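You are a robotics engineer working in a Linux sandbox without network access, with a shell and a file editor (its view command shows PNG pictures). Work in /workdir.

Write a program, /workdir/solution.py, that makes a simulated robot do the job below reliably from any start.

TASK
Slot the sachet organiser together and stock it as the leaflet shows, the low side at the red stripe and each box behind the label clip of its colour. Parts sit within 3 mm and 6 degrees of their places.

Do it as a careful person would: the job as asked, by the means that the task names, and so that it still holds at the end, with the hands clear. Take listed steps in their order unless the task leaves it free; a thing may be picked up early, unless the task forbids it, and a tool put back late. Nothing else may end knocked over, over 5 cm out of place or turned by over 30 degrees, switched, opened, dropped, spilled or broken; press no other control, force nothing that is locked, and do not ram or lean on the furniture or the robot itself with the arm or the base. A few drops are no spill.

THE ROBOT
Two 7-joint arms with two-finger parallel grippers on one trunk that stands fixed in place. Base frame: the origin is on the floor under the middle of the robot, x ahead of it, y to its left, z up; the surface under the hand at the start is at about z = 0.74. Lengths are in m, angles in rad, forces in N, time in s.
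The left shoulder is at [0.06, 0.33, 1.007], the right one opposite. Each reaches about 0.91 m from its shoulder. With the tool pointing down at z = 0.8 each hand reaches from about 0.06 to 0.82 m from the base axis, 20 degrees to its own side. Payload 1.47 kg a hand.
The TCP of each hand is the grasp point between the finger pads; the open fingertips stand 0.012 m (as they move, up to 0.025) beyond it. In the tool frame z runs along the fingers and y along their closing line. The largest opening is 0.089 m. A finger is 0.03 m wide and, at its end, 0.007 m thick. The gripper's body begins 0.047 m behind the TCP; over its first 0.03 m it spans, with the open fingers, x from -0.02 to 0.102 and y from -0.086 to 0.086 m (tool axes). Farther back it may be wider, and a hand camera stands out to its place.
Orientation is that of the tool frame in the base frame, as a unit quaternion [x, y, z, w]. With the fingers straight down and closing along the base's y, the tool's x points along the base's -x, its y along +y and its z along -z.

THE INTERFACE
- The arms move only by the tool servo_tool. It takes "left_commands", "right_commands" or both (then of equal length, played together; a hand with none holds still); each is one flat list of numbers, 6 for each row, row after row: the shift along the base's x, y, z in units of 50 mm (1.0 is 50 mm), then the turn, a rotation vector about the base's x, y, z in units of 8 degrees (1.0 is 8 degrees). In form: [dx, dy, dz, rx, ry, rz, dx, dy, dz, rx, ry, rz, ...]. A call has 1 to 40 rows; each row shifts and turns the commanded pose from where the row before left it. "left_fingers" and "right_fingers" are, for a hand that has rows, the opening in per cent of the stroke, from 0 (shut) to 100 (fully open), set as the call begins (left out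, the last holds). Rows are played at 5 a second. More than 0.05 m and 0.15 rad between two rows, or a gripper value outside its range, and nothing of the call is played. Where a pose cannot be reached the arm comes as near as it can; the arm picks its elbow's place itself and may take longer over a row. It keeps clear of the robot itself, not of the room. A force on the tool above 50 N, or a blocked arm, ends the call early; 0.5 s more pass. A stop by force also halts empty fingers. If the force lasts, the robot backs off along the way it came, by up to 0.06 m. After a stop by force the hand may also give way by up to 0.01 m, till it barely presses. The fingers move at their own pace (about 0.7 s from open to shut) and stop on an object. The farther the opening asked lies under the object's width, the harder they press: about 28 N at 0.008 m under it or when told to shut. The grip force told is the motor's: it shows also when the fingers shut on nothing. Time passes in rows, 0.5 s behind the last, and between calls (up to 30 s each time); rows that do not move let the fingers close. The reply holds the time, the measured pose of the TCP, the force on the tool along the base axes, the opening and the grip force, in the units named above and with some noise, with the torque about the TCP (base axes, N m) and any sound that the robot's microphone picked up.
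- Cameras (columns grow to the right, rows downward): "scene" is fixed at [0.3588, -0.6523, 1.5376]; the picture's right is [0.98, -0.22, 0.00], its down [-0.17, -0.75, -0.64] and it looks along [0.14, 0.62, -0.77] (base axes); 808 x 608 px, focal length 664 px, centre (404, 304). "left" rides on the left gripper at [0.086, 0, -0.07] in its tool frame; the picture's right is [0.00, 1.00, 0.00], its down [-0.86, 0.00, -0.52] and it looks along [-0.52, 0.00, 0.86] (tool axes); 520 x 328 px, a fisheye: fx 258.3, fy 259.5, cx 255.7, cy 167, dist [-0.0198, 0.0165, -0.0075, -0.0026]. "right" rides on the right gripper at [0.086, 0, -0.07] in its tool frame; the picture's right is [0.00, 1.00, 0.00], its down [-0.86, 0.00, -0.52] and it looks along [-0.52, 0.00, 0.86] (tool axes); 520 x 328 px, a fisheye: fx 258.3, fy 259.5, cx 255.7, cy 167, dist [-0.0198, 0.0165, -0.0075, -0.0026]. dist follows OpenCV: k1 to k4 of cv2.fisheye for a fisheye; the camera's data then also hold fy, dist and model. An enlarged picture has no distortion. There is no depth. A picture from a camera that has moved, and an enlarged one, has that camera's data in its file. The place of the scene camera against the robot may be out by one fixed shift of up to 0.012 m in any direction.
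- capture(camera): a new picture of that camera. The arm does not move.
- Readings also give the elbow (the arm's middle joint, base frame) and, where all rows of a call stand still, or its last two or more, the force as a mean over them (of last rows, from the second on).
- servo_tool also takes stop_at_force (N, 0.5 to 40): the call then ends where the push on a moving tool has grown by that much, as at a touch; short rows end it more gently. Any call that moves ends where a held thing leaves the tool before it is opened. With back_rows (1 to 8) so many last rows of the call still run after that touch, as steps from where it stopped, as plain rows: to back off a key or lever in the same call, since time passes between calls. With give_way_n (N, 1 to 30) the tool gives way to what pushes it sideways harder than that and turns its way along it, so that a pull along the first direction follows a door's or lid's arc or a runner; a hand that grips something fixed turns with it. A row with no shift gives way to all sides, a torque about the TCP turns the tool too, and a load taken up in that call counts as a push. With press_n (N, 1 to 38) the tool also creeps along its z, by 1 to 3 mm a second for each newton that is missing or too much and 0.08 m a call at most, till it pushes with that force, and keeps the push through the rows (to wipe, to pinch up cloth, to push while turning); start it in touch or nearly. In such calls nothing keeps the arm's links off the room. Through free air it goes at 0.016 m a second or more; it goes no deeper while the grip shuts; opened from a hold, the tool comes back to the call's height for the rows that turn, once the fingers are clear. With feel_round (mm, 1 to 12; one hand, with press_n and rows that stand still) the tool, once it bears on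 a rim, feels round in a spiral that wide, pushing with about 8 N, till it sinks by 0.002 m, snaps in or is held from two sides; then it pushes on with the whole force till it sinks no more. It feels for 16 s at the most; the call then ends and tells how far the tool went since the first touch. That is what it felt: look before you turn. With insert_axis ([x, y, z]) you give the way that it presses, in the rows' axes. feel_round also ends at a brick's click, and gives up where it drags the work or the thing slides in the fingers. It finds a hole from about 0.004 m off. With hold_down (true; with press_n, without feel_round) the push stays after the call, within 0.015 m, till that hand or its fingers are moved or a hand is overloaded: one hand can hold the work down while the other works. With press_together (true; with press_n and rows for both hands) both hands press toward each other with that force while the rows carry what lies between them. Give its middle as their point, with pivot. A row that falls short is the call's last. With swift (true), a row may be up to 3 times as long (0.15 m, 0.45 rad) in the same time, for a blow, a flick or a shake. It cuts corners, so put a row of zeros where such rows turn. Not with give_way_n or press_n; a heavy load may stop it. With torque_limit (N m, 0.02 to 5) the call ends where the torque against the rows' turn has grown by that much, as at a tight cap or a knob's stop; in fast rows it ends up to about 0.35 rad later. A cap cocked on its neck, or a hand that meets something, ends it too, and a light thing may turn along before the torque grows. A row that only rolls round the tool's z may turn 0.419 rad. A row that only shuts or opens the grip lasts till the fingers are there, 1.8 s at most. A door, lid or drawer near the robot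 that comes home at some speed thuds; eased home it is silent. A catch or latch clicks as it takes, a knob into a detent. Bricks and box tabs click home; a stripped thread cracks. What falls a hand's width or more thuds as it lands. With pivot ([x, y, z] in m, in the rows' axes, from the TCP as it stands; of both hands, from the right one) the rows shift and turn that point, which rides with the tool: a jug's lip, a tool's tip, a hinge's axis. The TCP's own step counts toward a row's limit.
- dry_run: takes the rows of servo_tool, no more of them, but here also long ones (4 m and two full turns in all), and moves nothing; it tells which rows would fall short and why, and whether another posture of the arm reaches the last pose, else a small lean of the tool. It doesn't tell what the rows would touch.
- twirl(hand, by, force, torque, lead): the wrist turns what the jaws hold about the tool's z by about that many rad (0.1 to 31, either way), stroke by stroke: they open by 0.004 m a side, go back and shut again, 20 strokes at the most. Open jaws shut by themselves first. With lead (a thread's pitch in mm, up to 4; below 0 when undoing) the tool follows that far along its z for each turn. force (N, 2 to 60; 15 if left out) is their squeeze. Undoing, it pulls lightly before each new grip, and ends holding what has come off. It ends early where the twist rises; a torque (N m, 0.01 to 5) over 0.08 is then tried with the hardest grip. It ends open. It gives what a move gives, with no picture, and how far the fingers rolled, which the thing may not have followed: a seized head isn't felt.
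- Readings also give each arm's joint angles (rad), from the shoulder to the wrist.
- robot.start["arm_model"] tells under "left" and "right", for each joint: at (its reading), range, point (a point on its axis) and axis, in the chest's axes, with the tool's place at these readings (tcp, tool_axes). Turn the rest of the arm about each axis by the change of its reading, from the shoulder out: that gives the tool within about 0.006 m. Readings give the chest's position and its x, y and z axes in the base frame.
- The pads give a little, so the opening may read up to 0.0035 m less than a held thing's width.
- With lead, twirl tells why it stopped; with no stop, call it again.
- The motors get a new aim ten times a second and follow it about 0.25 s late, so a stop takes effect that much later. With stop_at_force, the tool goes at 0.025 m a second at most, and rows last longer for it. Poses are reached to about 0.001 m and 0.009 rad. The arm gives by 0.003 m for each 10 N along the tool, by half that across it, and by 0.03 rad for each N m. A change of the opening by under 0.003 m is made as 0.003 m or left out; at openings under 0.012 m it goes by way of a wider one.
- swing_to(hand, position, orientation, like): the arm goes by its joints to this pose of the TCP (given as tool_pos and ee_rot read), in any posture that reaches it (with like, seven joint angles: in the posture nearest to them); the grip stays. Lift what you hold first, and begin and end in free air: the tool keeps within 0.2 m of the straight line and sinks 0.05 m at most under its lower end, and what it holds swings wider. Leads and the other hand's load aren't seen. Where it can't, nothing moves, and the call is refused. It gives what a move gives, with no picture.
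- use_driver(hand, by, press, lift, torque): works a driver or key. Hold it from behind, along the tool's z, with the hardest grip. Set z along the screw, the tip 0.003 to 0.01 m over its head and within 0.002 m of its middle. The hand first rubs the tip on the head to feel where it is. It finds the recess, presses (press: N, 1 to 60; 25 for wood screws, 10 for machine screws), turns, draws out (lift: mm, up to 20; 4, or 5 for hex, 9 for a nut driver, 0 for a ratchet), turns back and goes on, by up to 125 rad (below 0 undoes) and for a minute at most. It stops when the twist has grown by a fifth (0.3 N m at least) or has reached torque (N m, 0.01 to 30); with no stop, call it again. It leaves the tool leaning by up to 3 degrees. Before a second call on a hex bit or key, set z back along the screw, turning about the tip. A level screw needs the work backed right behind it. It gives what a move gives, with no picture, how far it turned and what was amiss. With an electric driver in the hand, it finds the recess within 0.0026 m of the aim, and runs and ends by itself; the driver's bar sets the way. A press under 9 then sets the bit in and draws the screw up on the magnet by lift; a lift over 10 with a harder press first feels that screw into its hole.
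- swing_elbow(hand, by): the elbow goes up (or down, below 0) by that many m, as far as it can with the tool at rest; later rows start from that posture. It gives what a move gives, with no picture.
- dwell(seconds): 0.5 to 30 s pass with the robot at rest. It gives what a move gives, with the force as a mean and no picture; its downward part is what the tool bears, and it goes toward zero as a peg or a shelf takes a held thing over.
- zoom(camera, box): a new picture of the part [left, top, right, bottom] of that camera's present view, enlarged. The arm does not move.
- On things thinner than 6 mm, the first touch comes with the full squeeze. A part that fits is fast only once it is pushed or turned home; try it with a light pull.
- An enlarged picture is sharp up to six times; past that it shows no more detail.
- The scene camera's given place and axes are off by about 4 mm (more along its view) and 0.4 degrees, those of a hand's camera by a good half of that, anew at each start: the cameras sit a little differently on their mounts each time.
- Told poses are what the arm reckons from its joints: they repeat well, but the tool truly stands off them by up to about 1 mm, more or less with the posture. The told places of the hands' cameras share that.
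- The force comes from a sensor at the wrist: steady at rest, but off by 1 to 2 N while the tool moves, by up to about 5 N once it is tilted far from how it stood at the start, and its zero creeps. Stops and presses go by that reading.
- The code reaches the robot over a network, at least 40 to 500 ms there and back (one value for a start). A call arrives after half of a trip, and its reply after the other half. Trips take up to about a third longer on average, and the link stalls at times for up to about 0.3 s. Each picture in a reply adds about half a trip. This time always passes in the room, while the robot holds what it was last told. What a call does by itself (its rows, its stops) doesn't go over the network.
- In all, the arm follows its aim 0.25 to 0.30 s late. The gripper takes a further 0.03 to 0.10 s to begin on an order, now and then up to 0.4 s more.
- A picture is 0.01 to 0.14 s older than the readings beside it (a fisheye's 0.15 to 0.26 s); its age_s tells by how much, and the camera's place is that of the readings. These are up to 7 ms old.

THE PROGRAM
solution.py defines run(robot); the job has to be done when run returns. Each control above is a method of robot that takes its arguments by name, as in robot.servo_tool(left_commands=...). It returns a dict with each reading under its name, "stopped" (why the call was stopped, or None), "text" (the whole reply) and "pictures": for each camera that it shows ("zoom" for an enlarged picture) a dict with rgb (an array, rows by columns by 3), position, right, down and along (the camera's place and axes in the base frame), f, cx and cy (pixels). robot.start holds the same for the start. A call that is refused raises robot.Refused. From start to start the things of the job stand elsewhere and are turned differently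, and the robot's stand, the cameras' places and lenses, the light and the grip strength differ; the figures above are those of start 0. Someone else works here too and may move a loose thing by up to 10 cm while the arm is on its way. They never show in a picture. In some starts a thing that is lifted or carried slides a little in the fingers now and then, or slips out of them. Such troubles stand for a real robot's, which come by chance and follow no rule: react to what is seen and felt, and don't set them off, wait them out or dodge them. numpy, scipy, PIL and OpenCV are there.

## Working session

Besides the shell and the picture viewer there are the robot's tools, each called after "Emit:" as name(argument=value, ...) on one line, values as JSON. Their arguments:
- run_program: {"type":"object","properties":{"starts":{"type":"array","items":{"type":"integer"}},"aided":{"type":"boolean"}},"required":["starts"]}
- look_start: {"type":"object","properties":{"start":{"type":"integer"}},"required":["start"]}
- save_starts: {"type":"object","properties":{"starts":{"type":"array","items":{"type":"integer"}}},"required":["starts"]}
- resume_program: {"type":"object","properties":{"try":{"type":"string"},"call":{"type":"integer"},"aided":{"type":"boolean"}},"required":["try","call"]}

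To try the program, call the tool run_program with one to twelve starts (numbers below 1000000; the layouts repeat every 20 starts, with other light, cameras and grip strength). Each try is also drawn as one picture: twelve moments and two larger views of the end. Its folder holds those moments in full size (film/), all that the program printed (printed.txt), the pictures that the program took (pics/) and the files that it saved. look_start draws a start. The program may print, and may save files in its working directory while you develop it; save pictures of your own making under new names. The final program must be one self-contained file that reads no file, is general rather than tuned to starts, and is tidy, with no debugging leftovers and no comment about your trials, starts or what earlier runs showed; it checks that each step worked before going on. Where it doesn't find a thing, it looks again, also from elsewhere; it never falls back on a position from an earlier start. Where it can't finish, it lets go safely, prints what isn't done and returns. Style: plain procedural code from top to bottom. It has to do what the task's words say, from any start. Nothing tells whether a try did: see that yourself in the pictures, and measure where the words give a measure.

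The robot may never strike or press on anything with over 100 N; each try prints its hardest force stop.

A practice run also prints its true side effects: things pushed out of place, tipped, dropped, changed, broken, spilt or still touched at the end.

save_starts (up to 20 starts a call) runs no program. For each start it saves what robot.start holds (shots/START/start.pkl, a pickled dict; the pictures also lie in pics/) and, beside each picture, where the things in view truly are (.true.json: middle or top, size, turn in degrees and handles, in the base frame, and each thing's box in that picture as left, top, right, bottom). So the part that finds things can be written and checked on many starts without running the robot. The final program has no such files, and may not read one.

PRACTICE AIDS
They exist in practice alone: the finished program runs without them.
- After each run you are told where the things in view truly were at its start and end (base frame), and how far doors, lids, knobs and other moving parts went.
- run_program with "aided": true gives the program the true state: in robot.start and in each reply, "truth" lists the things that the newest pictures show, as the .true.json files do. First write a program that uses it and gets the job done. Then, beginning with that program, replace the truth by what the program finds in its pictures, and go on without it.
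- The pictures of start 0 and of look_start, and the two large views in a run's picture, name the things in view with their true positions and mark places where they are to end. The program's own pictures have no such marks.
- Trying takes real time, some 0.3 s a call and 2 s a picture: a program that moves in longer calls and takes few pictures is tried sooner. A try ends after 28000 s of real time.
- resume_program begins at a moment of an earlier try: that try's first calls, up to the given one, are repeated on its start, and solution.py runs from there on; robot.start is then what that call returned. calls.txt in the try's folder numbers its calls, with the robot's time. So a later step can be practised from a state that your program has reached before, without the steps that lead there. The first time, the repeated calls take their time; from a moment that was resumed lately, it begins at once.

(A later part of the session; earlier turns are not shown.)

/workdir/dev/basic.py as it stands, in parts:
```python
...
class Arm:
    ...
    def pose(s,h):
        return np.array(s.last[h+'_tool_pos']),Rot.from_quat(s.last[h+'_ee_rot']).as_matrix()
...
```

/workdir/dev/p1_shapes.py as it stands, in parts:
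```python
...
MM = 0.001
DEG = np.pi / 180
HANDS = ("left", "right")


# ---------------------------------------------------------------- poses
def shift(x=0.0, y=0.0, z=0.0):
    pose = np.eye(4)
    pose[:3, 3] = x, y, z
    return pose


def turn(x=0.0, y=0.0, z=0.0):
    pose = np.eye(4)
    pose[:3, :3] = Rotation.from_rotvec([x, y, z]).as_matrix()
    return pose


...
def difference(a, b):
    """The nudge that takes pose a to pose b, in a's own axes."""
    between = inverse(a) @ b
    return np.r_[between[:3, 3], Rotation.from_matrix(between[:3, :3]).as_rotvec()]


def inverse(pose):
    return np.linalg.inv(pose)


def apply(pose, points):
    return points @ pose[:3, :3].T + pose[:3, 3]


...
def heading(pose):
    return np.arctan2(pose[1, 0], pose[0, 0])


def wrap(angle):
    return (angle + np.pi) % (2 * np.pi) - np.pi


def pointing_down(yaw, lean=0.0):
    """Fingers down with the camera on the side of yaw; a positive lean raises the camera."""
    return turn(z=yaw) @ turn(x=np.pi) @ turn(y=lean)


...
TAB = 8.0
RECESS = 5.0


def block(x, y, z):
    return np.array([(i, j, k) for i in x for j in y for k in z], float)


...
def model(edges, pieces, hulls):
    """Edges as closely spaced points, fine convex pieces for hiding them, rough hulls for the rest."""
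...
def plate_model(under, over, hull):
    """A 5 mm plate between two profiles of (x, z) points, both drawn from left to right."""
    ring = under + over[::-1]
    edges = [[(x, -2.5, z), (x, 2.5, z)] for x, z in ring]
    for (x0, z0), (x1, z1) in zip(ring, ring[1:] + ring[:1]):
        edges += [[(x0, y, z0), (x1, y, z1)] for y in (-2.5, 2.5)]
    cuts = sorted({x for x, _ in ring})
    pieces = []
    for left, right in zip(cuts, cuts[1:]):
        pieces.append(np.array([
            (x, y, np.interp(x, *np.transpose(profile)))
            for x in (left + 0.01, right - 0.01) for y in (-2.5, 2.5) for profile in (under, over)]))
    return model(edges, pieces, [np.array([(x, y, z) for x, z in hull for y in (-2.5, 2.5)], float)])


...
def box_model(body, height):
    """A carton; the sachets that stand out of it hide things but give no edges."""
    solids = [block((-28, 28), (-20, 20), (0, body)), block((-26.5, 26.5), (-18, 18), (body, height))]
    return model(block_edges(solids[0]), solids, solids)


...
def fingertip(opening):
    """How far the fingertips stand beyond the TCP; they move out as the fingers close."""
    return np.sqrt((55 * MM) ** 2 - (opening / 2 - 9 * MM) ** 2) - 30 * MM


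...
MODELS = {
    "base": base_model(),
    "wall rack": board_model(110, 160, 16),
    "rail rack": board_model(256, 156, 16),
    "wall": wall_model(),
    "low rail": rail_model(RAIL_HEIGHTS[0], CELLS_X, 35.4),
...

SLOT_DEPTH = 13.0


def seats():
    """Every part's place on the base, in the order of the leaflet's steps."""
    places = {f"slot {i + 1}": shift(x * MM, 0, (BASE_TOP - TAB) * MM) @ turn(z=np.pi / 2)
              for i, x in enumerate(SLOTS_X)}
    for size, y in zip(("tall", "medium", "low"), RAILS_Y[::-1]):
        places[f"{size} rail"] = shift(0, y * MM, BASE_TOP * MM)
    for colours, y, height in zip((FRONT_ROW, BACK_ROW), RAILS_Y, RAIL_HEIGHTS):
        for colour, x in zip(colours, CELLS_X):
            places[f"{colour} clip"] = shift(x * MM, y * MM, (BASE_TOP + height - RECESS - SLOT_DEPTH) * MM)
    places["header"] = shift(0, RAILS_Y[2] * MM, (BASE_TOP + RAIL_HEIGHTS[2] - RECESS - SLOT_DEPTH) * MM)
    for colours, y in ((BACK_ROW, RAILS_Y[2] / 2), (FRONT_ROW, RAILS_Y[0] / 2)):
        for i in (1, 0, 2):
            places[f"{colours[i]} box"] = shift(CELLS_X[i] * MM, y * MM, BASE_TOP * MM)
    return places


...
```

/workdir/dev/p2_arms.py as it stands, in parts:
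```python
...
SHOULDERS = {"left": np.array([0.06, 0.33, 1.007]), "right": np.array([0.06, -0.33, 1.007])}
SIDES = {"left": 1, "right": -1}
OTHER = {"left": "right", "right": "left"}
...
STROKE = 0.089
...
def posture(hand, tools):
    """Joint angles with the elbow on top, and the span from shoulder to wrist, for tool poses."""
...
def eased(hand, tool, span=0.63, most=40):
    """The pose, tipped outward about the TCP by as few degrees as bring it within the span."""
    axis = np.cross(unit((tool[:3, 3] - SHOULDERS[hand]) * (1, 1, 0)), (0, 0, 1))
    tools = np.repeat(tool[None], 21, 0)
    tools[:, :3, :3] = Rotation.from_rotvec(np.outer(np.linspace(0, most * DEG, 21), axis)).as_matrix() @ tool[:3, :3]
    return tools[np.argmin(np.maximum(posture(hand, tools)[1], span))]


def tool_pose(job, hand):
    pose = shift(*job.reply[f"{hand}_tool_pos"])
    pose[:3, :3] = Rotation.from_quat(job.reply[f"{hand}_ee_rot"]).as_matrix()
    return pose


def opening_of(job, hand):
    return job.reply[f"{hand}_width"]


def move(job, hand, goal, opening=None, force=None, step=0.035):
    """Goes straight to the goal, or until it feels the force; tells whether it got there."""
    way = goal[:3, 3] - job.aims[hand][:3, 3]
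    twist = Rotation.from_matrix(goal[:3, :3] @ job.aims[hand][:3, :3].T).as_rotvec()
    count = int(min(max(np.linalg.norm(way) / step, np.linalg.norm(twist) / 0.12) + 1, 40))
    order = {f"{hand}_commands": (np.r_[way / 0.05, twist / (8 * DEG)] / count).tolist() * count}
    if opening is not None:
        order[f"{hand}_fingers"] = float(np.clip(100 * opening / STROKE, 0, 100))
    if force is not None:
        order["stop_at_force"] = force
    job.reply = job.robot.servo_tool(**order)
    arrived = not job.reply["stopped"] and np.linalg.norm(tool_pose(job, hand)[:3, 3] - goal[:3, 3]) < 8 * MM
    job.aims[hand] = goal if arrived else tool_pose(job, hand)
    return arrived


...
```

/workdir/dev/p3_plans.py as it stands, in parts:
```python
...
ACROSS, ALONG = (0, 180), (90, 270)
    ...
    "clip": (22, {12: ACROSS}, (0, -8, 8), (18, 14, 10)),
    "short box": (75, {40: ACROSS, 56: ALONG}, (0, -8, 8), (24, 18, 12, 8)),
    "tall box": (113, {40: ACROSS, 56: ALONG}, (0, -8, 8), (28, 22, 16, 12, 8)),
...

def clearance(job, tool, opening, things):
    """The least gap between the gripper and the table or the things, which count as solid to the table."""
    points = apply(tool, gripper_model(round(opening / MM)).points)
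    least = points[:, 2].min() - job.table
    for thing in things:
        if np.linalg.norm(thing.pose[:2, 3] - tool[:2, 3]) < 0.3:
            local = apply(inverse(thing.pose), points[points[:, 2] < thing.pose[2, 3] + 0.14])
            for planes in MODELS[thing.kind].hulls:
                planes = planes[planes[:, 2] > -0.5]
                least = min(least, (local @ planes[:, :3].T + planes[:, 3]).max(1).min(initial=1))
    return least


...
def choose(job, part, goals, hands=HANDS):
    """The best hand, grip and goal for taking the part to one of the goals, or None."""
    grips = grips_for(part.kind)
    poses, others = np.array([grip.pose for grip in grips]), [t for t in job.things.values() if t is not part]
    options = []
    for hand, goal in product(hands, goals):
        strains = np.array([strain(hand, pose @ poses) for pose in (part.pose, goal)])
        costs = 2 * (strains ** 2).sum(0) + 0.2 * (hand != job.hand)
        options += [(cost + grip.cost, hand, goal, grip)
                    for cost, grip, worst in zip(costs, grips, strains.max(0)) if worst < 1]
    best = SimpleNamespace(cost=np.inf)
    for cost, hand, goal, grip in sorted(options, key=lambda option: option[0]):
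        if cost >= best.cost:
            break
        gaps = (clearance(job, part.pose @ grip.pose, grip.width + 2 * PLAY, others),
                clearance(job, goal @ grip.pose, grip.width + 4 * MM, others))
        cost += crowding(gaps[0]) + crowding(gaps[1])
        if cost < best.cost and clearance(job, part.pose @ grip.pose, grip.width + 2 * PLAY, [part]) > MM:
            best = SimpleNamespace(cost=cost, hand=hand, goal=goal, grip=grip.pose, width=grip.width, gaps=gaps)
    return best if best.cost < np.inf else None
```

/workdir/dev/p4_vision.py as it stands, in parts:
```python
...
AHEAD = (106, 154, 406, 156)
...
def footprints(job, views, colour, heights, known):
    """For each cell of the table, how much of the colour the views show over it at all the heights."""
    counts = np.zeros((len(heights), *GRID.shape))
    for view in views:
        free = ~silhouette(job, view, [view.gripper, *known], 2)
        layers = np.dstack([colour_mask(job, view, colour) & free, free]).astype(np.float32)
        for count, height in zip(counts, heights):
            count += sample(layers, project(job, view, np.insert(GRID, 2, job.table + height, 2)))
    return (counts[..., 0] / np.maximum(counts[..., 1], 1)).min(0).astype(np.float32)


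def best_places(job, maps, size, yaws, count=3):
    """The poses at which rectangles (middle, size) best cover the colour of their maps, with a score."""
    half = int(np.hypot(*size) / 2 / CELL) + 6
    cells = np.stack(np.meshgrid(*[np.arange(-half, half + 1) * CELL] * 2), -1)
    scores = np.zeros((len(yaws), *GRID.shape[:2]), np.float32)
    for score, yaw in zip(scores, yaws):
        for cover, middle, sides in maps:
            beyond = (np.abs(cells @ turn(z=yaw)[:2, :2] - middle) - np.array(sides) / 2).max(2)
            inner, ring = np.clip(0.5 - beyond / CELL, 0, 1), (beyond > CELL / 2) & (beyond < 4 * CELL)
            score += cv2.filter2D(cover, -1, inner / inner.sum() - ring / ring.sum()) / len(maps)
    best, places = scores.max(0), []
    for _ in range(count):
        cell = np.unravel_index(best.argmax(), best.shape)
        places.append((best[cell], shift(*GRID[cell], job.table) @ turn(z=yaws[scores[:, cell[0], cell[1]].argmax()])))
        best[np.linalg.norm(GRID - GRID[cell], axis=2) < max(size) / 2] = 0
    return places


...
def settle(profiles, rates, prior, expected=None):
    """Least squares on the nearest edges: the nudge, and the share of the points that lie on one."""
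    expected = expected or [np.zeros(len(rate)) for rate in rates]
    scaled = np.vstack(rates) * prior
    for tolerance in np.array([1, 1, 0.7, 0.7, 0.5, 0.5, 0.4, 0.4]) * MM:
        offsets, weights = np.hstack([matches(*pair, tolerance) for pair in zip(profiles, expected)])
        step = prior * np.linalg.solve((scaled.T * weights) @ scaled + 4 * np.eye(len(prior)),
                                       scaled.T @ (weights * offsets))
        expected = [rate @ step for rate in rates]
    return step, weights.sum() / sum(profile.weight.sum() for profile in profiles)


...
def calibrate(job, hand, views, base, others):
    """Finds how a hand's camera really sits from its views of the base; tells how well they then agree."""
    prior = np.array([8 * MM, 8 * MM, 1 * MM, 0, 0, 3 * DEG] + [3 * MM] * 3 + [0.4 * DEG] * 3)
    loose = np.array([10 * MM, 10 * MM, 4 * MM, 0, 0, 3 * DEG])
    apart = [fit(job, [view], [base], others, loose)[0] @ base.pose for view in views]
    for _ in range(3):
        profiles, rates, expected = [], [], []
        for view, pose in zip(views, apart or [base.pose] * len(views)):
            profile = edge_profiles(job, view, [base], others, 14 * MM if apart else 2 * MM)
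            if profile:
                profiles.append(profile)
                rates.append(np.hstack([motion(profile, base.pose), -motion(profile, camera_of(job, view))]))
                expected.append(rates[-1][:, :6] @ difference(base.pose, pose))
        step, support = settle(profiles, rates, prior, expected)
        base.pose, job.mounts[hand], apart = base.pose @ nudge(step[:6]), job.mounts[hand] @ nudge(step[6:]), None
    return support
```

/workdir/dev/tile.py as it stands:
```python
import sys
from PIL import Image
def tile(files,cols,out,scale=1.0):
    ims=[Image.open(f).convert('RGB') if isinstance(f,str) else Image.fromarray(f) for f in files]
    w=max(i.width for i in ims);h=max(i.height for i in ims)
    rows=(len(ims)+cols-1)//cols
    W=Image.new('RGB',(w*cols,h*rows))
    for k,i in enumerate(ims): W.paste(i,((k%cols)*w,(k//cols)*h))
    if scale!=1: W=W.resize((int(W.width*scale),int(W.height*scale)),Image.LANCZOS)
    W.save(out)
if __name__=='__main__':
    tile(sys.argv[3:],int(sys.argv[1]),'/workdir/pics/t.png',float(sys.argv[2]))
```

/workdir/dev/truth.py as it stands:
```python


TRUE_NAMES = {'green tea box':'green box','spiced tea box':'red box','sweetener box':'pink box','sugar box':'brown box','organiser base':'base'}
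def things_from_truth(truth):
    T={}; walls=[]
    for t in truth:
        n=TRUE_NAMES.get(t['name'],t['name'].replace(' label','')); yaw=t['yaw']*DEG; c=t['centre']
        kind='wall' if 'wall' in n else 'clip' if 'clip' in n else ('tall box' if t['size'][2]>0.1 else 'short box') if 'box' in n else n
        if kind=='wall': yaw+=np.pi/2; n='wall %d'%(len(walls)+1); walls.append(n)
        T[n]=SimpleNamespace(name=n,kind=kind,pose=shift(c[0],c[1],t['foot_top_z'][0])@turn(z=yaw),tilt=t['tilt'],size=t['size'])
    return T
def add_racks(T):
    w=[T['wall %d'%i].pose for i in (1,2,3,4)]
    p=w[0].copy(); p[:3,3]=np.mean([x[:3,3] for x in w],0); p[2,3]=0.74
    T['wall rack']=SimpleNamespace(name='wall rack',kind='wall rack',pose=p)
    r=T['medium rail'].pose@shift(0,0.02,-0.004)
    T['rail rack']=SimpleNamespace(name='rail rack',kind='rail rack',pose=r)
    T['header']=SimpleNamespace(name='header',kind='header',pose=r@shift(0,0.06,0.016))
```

View /workdir/pics/t.png

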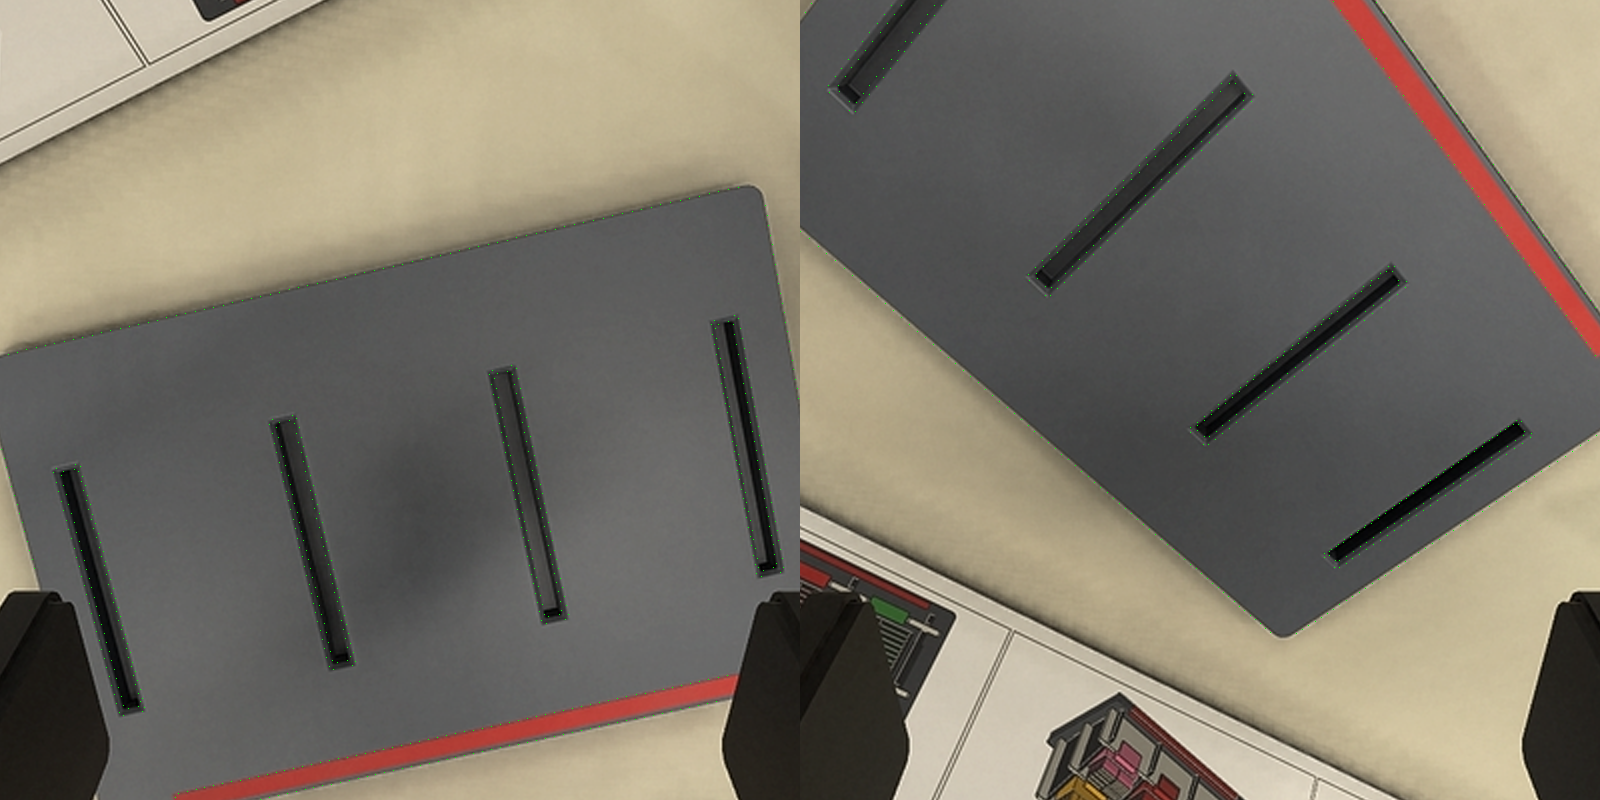

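```bash
cd /workdir; python3 - <<'E'
s=open('dev/p1_shapes.py').read()
s=s.replace('HANDS = ("left", "right")\n','HANDS = ("left", "right")\nTABLE = 0.74\n')
s=s.replace('''RECESS = 5.0
''','''RECESS = 5.0
CLIP_SLOT, HEADER_SLOT = 13.0, 23.0
''').replace('\nSLOT_DEPTH = 13.0\n','')
s=s.replace('height - RECESS - SLOT_DEPTH','height - RECESS - CLIP_SLOT').replace('[2] - RECESS - SLOT_DEPTH','[2] - RECESS - HEADER_SLOT')
s=s.replace('block((-26.5, 26.5), (-18, 18), (body, height))','block((-26, 26), (-18, 18), (body, height))')
s=s.replace('''    return model(edges, pieces, [np.array([(x, y, z) for x, z in hull for y in (-2.5, 2.5)], float)])''','''    return model(edges, pieces, [np.array([(x, y, z) for x, z in hull for y in (-2.5, 2.5)], float)])''')
s+='''

def new_thing(name, kind, pose, carrier=None):
    return SimpleNamespace(name=name, kind=kind, model=MODELS[kind], pose=pose, carrier=carrier)


def load_of(job, name):
    return [thing for thing in job.things.values() if thing.carrier == name]


def all_but(job, things):
    return [other for other in job.things.values() if all(other.name != thing.name for thing in things)]


def corners_of(thing):
    return apply(thing.pose, thing.model.corners)
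'''
open('dev/p1_shapes.py','w').write(s)

s=open('dev/p2_arms.py').read()
a=s.index('def move('); 
s=s[:a]+'''def follow(job, hand, path, opening=None, force=None):
    """Goes along the poses in straight rows, or until it feels the force; tells whether it got there."""
    rows = []
    for start, goal in zip([job.aims[hand], *path], path):
        way = goal[:3, 3] - start[:3, 3]
        twist = Rotation.from_matrix(goal[:3, :3] @ start[:3, :3].T).as_rotvec()
        count = int(max(np.linalg.norm(way) / 0.04, np.linalg.norm(twist) / 0.14)) + 1
        rows += [np.r_[way / 0.05, twist / (8 * DEG)] / count] * count
    options = {} if force is None else {"stop_at_force": force}
    if opening is not None:
        options[f"{hand}_fingers"] = float(np.clip(100 * opening / STROKE, 0, 100))
    for first in range(0, len(rows), 40):
        job.reply = job.robot.servo_tool(**{f"{hand}_commands": np.ravel(rows[first:first + 40]).tolist()}, **options)
        if job.reply["stopped"]:
            break
    arrived = not job.reply["stopped"] and distance(tool_pose(job, hand), path[-1]) < 10 * MM
    job.aims[hand] = path[-1] if arrived else tool_pose(job, hand)
    return arrived


def move(job, hand, goal, opening=None, force=None):
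    return follow(job, hand, [goal], opening, force)


def set_fingers(job, hand, opening):
    move(job, hand, job.aims[hand], opening)


def swing(job, hand, goal):
    """Goes to the goal by the joints, which also puts the elbow back on top."""
    angles = np.clip(posture(hand, goal)[0], -3.05, 3.05)
    try:
        job.reply = job.robot.swing_to(hand=hand, position=goal[:3, 3].tolist(), like=angles.tolist(),
                                       orientation=Rotation.from_matrix(goal[:3, :3]).as_quat().tolist())
    except job.robot.Refused:
        return follow(job, hand, glide(hand, job.aims[hand], goal))
    job.aims[hand] = tool_pose(job, hand) if job.reply["stopped"] else goal
    return not job.reply["stopped"]


def glide(hand, start, goal):
    """A straight path between two poses that turns the way round that the wrist allows."""
    spin = wrap(heading(goal @ inverse(start)))
    paths = []
    for angle in (spin, spin - 2 * np.pi * np.sign(spin)):
        rest = difference(start, turn(z=-angle) @ goal)[3:]
        count = int(max(distance(start, goal) / 0.035, (abs(angle) + np.linalg.norm(rest)) / 0.12)) + 1
        path = np.array([turn(z=t * angle) @ start @ turn(*t * rest) for t in np.arange(1, count + 1) / count])
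        path[:, :3, 3] = np.linspace(start[:3, 3], goal[:3, 3], count + 1)[1:]
        paths.append([eased(hand, pose) for pose in path[:-1]] + [goal])
    return min(paths, key=lambda path: np.abs(np.diff(posture(hand, np.array([start, *path]))[0][:, 6])).sum())


def skyline(job, start, goal, reach, without=()):
    """The height of the tallest thing within reach of the line between two poses."""
    line = np.linspace(start[:2, 3], goal[:2, 3], 20)
    tops = [TABLE]
    for thing in all_but(job, without):
        points = np.r_[corners_of(thing), apply(thing.pose, thing.model.points[::5])]
        near = np.linalg.norm(points[:, None, :2] - line, axis=2).min(1) < reach
        tops.append(corners_of(thing)[:, 2].max() if near.any() else TABLE)
    return max(tops)


def at_height(pose, z):
    return shift(z=max(z - pose[2, 3], 0)) @ pose


def rise(job, hand, z):
    if job.aims[hand][2, 3] < z - 5 * MM:
        move(job, hand, eased(hand, at_height(job.aims[hand], z)))


def park(job, hand):
    rest = shift(0.25, 0.62 * SIDES[hand], 1.08) @ pointing_down(SIDES[hand])
    if distance(job.aims[hand], rest) > 0.02:
        rise(job, hand, skyline(job, job.aims[hand], rest, 0.2) + 0.07)
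        swing(job, hand, rest)


def go_to(job, hand, goal, opening=STROKE):
    """Brings an empty hand over everything to the goal, with the other arm out of the way."""
    park(job, OTHER[hand])
    job.hand = hand
    z = skyline(job, job.aims[hand], goal, 0.2) + 0.07
    rise(job, hand, z)
    swing(job, hand, eased(hand, at_height(goal, z)))
    if goal[2, 3] < z or abs(opening_of(job, hand) - opening) > 4 * MM:
        move(job, hand, eased(hand, goal), opening)


def carry(job, hand, part, grip, goal):
    """Lifts the held part just over everything on its way and brings the tool to the goal."""
    start = job.aims[hand]
    hanging = apply(inverse(grip), part.model.corners)
    floor = skyline(job, start, goal, np.linalg.norm(hanging, axis=1).max() + 0.03, [part]) + 0.02
    ends = [start, goal]
    for _ in range(3):
        ends = [eased(hand, shift(z=max(floor - apply(end, hanging)[:, 2].min(), 0)) @ end) for end in ends]
    return follow(job, hand, [shift(z=0.02) @ start, ends[0], *glide(hand, *ends), eased(hand, goal)])
'''
open('dev/p2_arms.py','w').write(s)
s=open('dev/p1_shapes.py').read()
s=s.replace('''def inverse(pose):''','''def distance(a, b):
    return np.linalg.norm(a[:3, 3] - b[:3, 3])


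def inverse(pose):''')
open('dev/p1_shapes.py','w').write(s)

s=open('dev/p3_plans.py').read()
s=s.replace('job.table','TABLE').replace('def clearance(job, tool','def clearance(tool').replace('clearance(job, ','clearance(').replace('MODELS[thing.kind].hulls','thing.model.hulls')
s=s.replace('''    poses, others = np.array([grip.pose for grip in grips]), [t for t in job.things.values() if t is not part]''','''    poses, others = np.array([grip.pose for grip in grips]), all_but(job, [part])''')
s=s.replace('''"short box": (75, {40: ACROSS, 56: ALONG}''','''"short box": (75, {40: ACROSS, 56: ALONG}''')
open('dev/p3_plans.py','w').write(s)

s=open('dev/p4_vision.py').read()
s=s.replace('job.table','TABLE').replace('def best_places(job, maps','def best_places(maps')
s=s.replace('[8 * MM, 8 * MM, 1 * MM, 0, 0, 3 * DEG]','[8 * MM, 8 * MM, 0, 0, 0, 3 * DEG]')
s=s.replace('''    return step, weights.sum() / sum(profile.weight.sum() for profile in profiles)
''','''    telling = scaled[:, :2] ** 2
    whole = np.hstack([profile.weight for profile in profiles])
    return step, np.min((weights @ telling) / (whole @ telling + 1e-9))
''').replace("the nudge, and the share of the points that lie on one.","the nudge, and the least share of edges that bear out its x and y.")
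open('dev/p4_vision.py','w').write(s)
E
cat > dev/x2.py <<'E'
import pickle,time
def run(robot):
    views=[]; log=open('log.txt','w')
    T=things_from_truth(robot.start['truth']); add_racks(T)
    job=SimpleNamespace(robot=robot,reply=robot.start,things={n:new_thing(n,t.kind,t.pose) for n,t in T.items()},hand='left',aims={})
    for h in HANDS: job.aims[h]=tool_pose(job,h)
    def pic(h,tag,box=AHEAD):
        r=robot.zoom(camera=h,box=list(box)); p=r['pictures']['zoom']
        p.update(hand=h,tool=tool_pose(job,h),opening=opening_of(job,h),tag=tag,truth=r['truth']); views.append(p)
    B=T['base'].pose
    for h in ('right','left'):
        for i,(y,lean) in enumerate(((0.45,42),(0.45,15),(0.13,15),(0.13,42))):
            go_to(job,h,shift(0.46,SIDES[h]*y,1.12)@pointing_down(0,lean*DEG)); pic(h,'survey',(96,163,416,165))
        az=heading(np.eye(4))+np.arctan2(*(B[:3,3]-SHOULDERS[h])[1::-1]); rad=np.hypot(*(B[:2,3]-SHOULDERS[h][:2]))
        c=B[:3,3]-max(0,rad-0.62)*np.array([np.cos(az),np.sin(az),0])
        for yaw in (-110,0,110):
            go_to(job,h,shift(c[0],c[1],0.92)@pointing_down(az+yaw*DEG)); pic(h,'cal')
    pickle.dump(dict(views=views,start=robot.start),open('views.pkl','wb'))
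    if B[0,3]>0.63:
        h='right'; p=shift(B[0,3],B[1,3],0.754+fingertip(0.04))@pointing_down(az*0+np.arctan2(*(B[:3,3]-SHOULDERS[h])[1::-1]))
        p=eased(h,p); go_to(job,h,shift(z=0.03)@p,0.04)
        move(job,h,shift(z=-0.015)@p,force=10); print(job.reply['stopped'],job.reply[h+'_ft_force'],tool_pose(job,h)[:3,3]-p[:3,3],file=log)
        for i in range(4):
            move(job,h,shift(-0.01)@job.aims[h]); print(job.reply[h+'_ft_force'],tool_pose(job,h)[:3,3]-p[:3,3],job.reply['truth'][0],file=log,flush=True)
        move(job,h,shift(z=0.03)@job.aims[h])
E
cat > dev/build.sh <<'E'
#!/bin/sh
cd /workdir/dev; cat p1_shapes.py p2_arms.py p3_plans.py p4_vision.py "$@" > ../solution.py; cd ..; python3 -c "import runpy; runpy.run_path('solution.py')" && wc -l solution.py
E
chmod +x dev/build.sh; dev/build.sh truth.py x2.py
```

```text
798 solution.py
```

Emit:
run_program(starts=[32], aided=true)

```text
start 32: the program ran to its end; ended at 71 s after 39 calls; force stops 0; side effects: none; picture: runs/009_start32/film.png
truly, at the start (base frame, m): organiser base middle [0.681, 0.03, 0.747], turned 74.0 degrees; sloping wall middle [0.6, -0.175, 0.797], turned -82.0 degrees; sloping wall middle [0.605, -0.215, 0.797], turned -82.0 degrees; sloping wall middle [0.611, -0.254, 0.797], turned -82.0 degrees; sloping wall middle [0.617, -0.294, 0.797], turned -82.0 degrees; low rail middle [0.639, 0.384, 0.769], turned -104.0 degrees; medium rail middle [0.678, 0.375, 0.778], turned -104.0 degrees; tall rail middle [0.717, 0.365, 0.787], turned -104.0 degrees; green label clip middle [0.428, -0.007, 0.751], turned -94.0 degrees; green tea box middle [0.445, 0.294, 0.777], turned 178.0 degrees; red label clip middle [0.496, -0.103, 0.751], turned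 -60.0 degrees; spiced tea box middle [0.468, -0.278, 0.777], turned -102.0 degrees; pink label clip middle [0.51, 0.296, 0.751], turned -121.0 degrees; sweetener box middle [0.472, 0.378, 0.777], turned 148.0 degrees; brown label clip middle [0.542, 0.058, 0.751], turned -91.0 degrees; sugar box middle [0.45, -0.409, 0.796], turned -150.0 degrees
truly, at the end (base frame, m): organiser base middle [0.681, 0.03, 0.747], turned 74.0 degrees; sloping wall middle [0.6, -0.175, 0.797], turned -82.0 degrees; sloping wall middle [0.605, -0.215, 0.797], turned -82.0 degrees; sloping wall middle [0.611, -0.254, 0.797], turned -82.0 degrees; sloping wall middle [0.617, -0.294, 0.797], turned -82.0 degrees; low rail middle [0.639, 0.384, 0.769], turned -104.0 degrees; medium rail middle [0.678, 0.375, 0.778], turned -104.0 degrees; tall rail middle [0.717, 0.365, 0.787], turned -104.0 degrees; green label clip middle [0.428, -0.007, 0.751], turned -94.0 degrees; green tea box middle [0.445, 0.294, 0.777], turned 178.0 degrees; red label clip middle [0.496, -0.103, 0.751], turned -60.0 degrees; spiced tea box middle [0.468, -0.278, 0.777], turned -102.0 degrees; pink label clip middle [0.51, 0.296, 0.751], turned -121.0 degrees; sweetener box middle [0.472, 0.378, 0.777], turned 148.0 degrees; brown label clip middle [0.542, 0.058, 0.751], turned -91.0 degrees; sugar box middle [0.45, -0.409, 0.796], turned -150.0 degrees
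```

```bash
cd /workdir; cat runs/009_start32/log.txt | cut -c1-250; cat runs/009_start32/calls.txt | tr '\n' ';' | sed 's/servo_tool/sv/g'; python3 dev/tile.py 6 0.55 runs/009_start32/pics/*zoom.png
```

```text
stopped in row 2 (right hand): the force on the tool changed by as much as was asked; the commanded pose now lies on the row's line, as far along as the tool got [0.0, 0.0, 0.9] [0.0011     0.0003     0.00191123]
[0.0, -0.3, 1.7] [-9.70000000e-03  1.00000000e-04  1.81122566e-03] {'name': 'organiser base', 'centre': [0.681, 0.03, 0.747], 'size': [0.25, 0.16, 0.014], 'yaw': 74.0, 'tilt': 0, 'foot_top_z': [0.74, 0.754]}
[1.0, 0.3, 2.6] [-0.0194      0.0003      0.00171123] {'name': 'organiser base', 'centre': [0.681, 0.03, 0.747], 'size': [0.25, 0.16, 0.014], 'yaw': 74.0, 'tilt': 0, 'foot_top_z': [0.74, 0.754]}
[1.2, 0.3, 2.4] [-0.0299      0.0002      0.00151123] {'name': 'organiser base', 'centre': [0.681, 0.03, 0.747], 'size': [0.25, 0.16, 0.014], 'yaw': 74.0, 'tilt': 0, 'foot_top_z': [0.74, 0.754]}
[1.2, 0.3, 2.5] [-0.0394      0.0004      0.00161123] {'name': 'organiser base', 'centre': [0.681, 0.03, 0.747], 'size': [0.25, 0.16, 0.014], 'yaw': 74.0, 'tilt': 0, 'foot_top_z': [0.74, 0.754]}
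1 4.0 s swing_to;2 7.1 s swing_to;3 7.6 s zoom;4 9.5 s swing_to;5 9.9 s zoom;6 13.0 s swing_to;7 13.3 s zoom;8 15.1 s swing_to;9 15.4 s zoom;10 17.9 s swing_to;11 18.4 s zoom;12 22.7 s swing_to;13 23.1 s zoom;14 26.5 s swing_to;15 26.9 s zoom;16 30.5 s swing_to;17 32.5 s swing_to;18 32.9 s zoom;19 34.8 s swing_to;20 35.2 s zoom;21 37.5 s swing_to;22 37.9 s zoom;23 39.8 s swing_to;24 40.1 s zoom;25 44.6 s swing_to;26 45.0 s zoom;27 48.6 s swing_to;28 48.9 s zoom;29 52.3 s swing_to;30 52.7 s zoom;31 56.3 s swing_to;32 59.1 s swing_to;33 61.4 s sv;34 64.1 s sv;35 66.0 s sv;36 67.0 s sv;37 68.1 s sv;38 69.2 s sv;39 70.5 s sv;
```

View /workdir/pics/t.png

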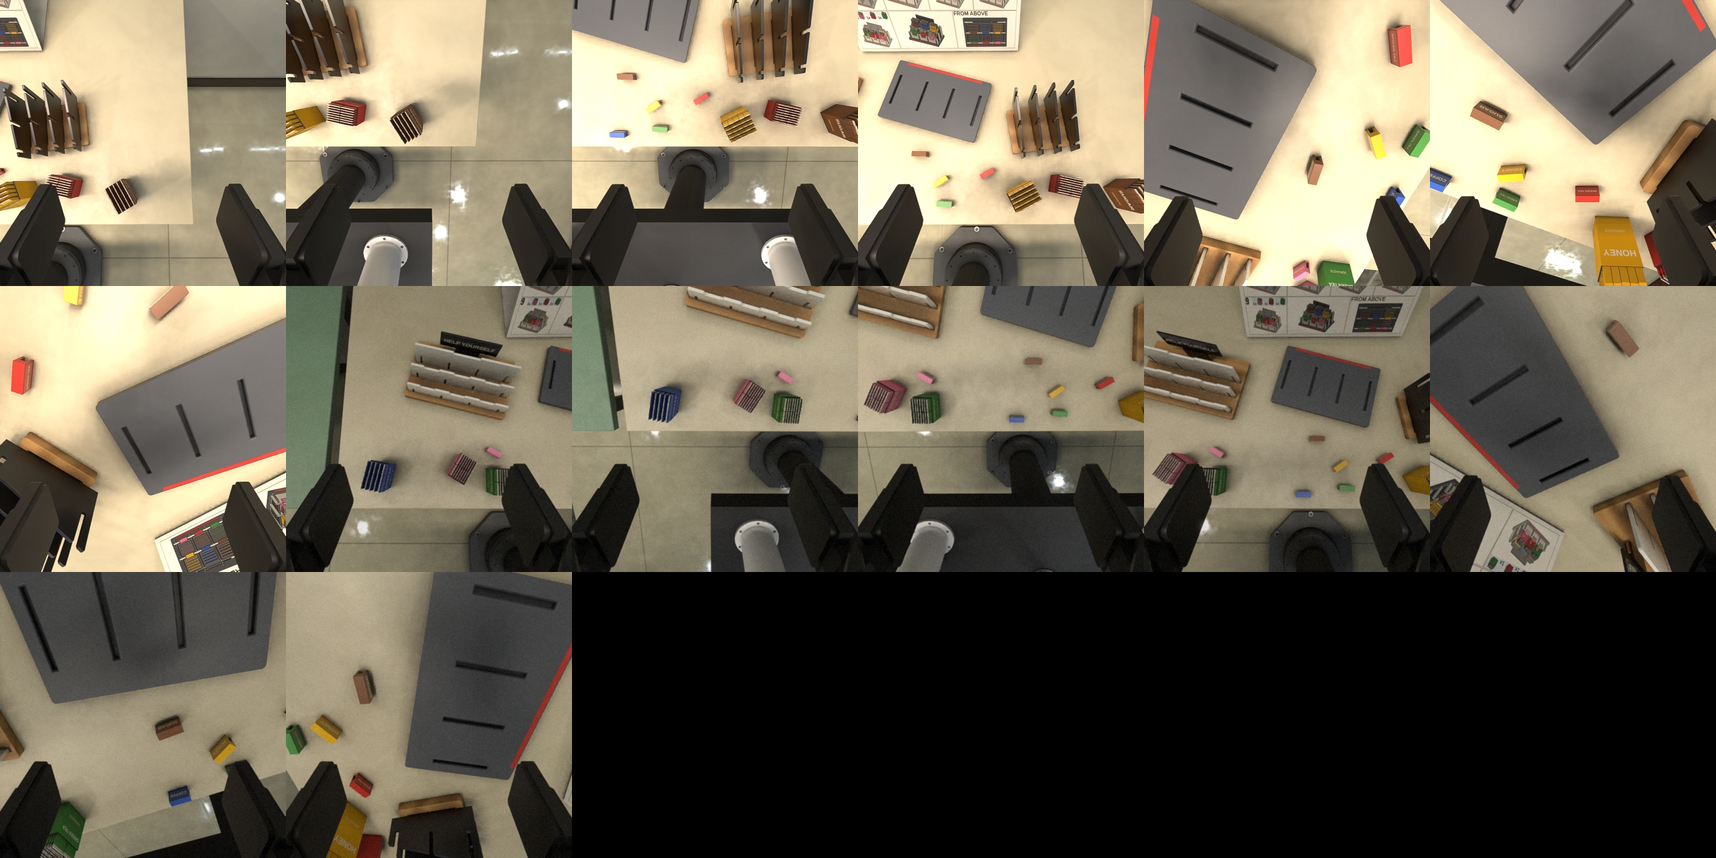

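```bash
cd /workdir; sed -i 's/((0.45,42),(0.45,15),(0.13,15),(0.13,42))/((0.44,42),(0.44,24),(0.13,24),(0.13,42))/; s/shift(0.46,SIDES/shift(0.44,SIDES/; s/^        for i in range(4):/        move(job,h,shift(z=-0.008)@job.aims[h]); print(job.reply[h+"_ft_force"],file=log)\n        for i in range(4):/' dev/x2.py; dev/build.sh truth.py x2.py
```

```text
799 solution.py
```

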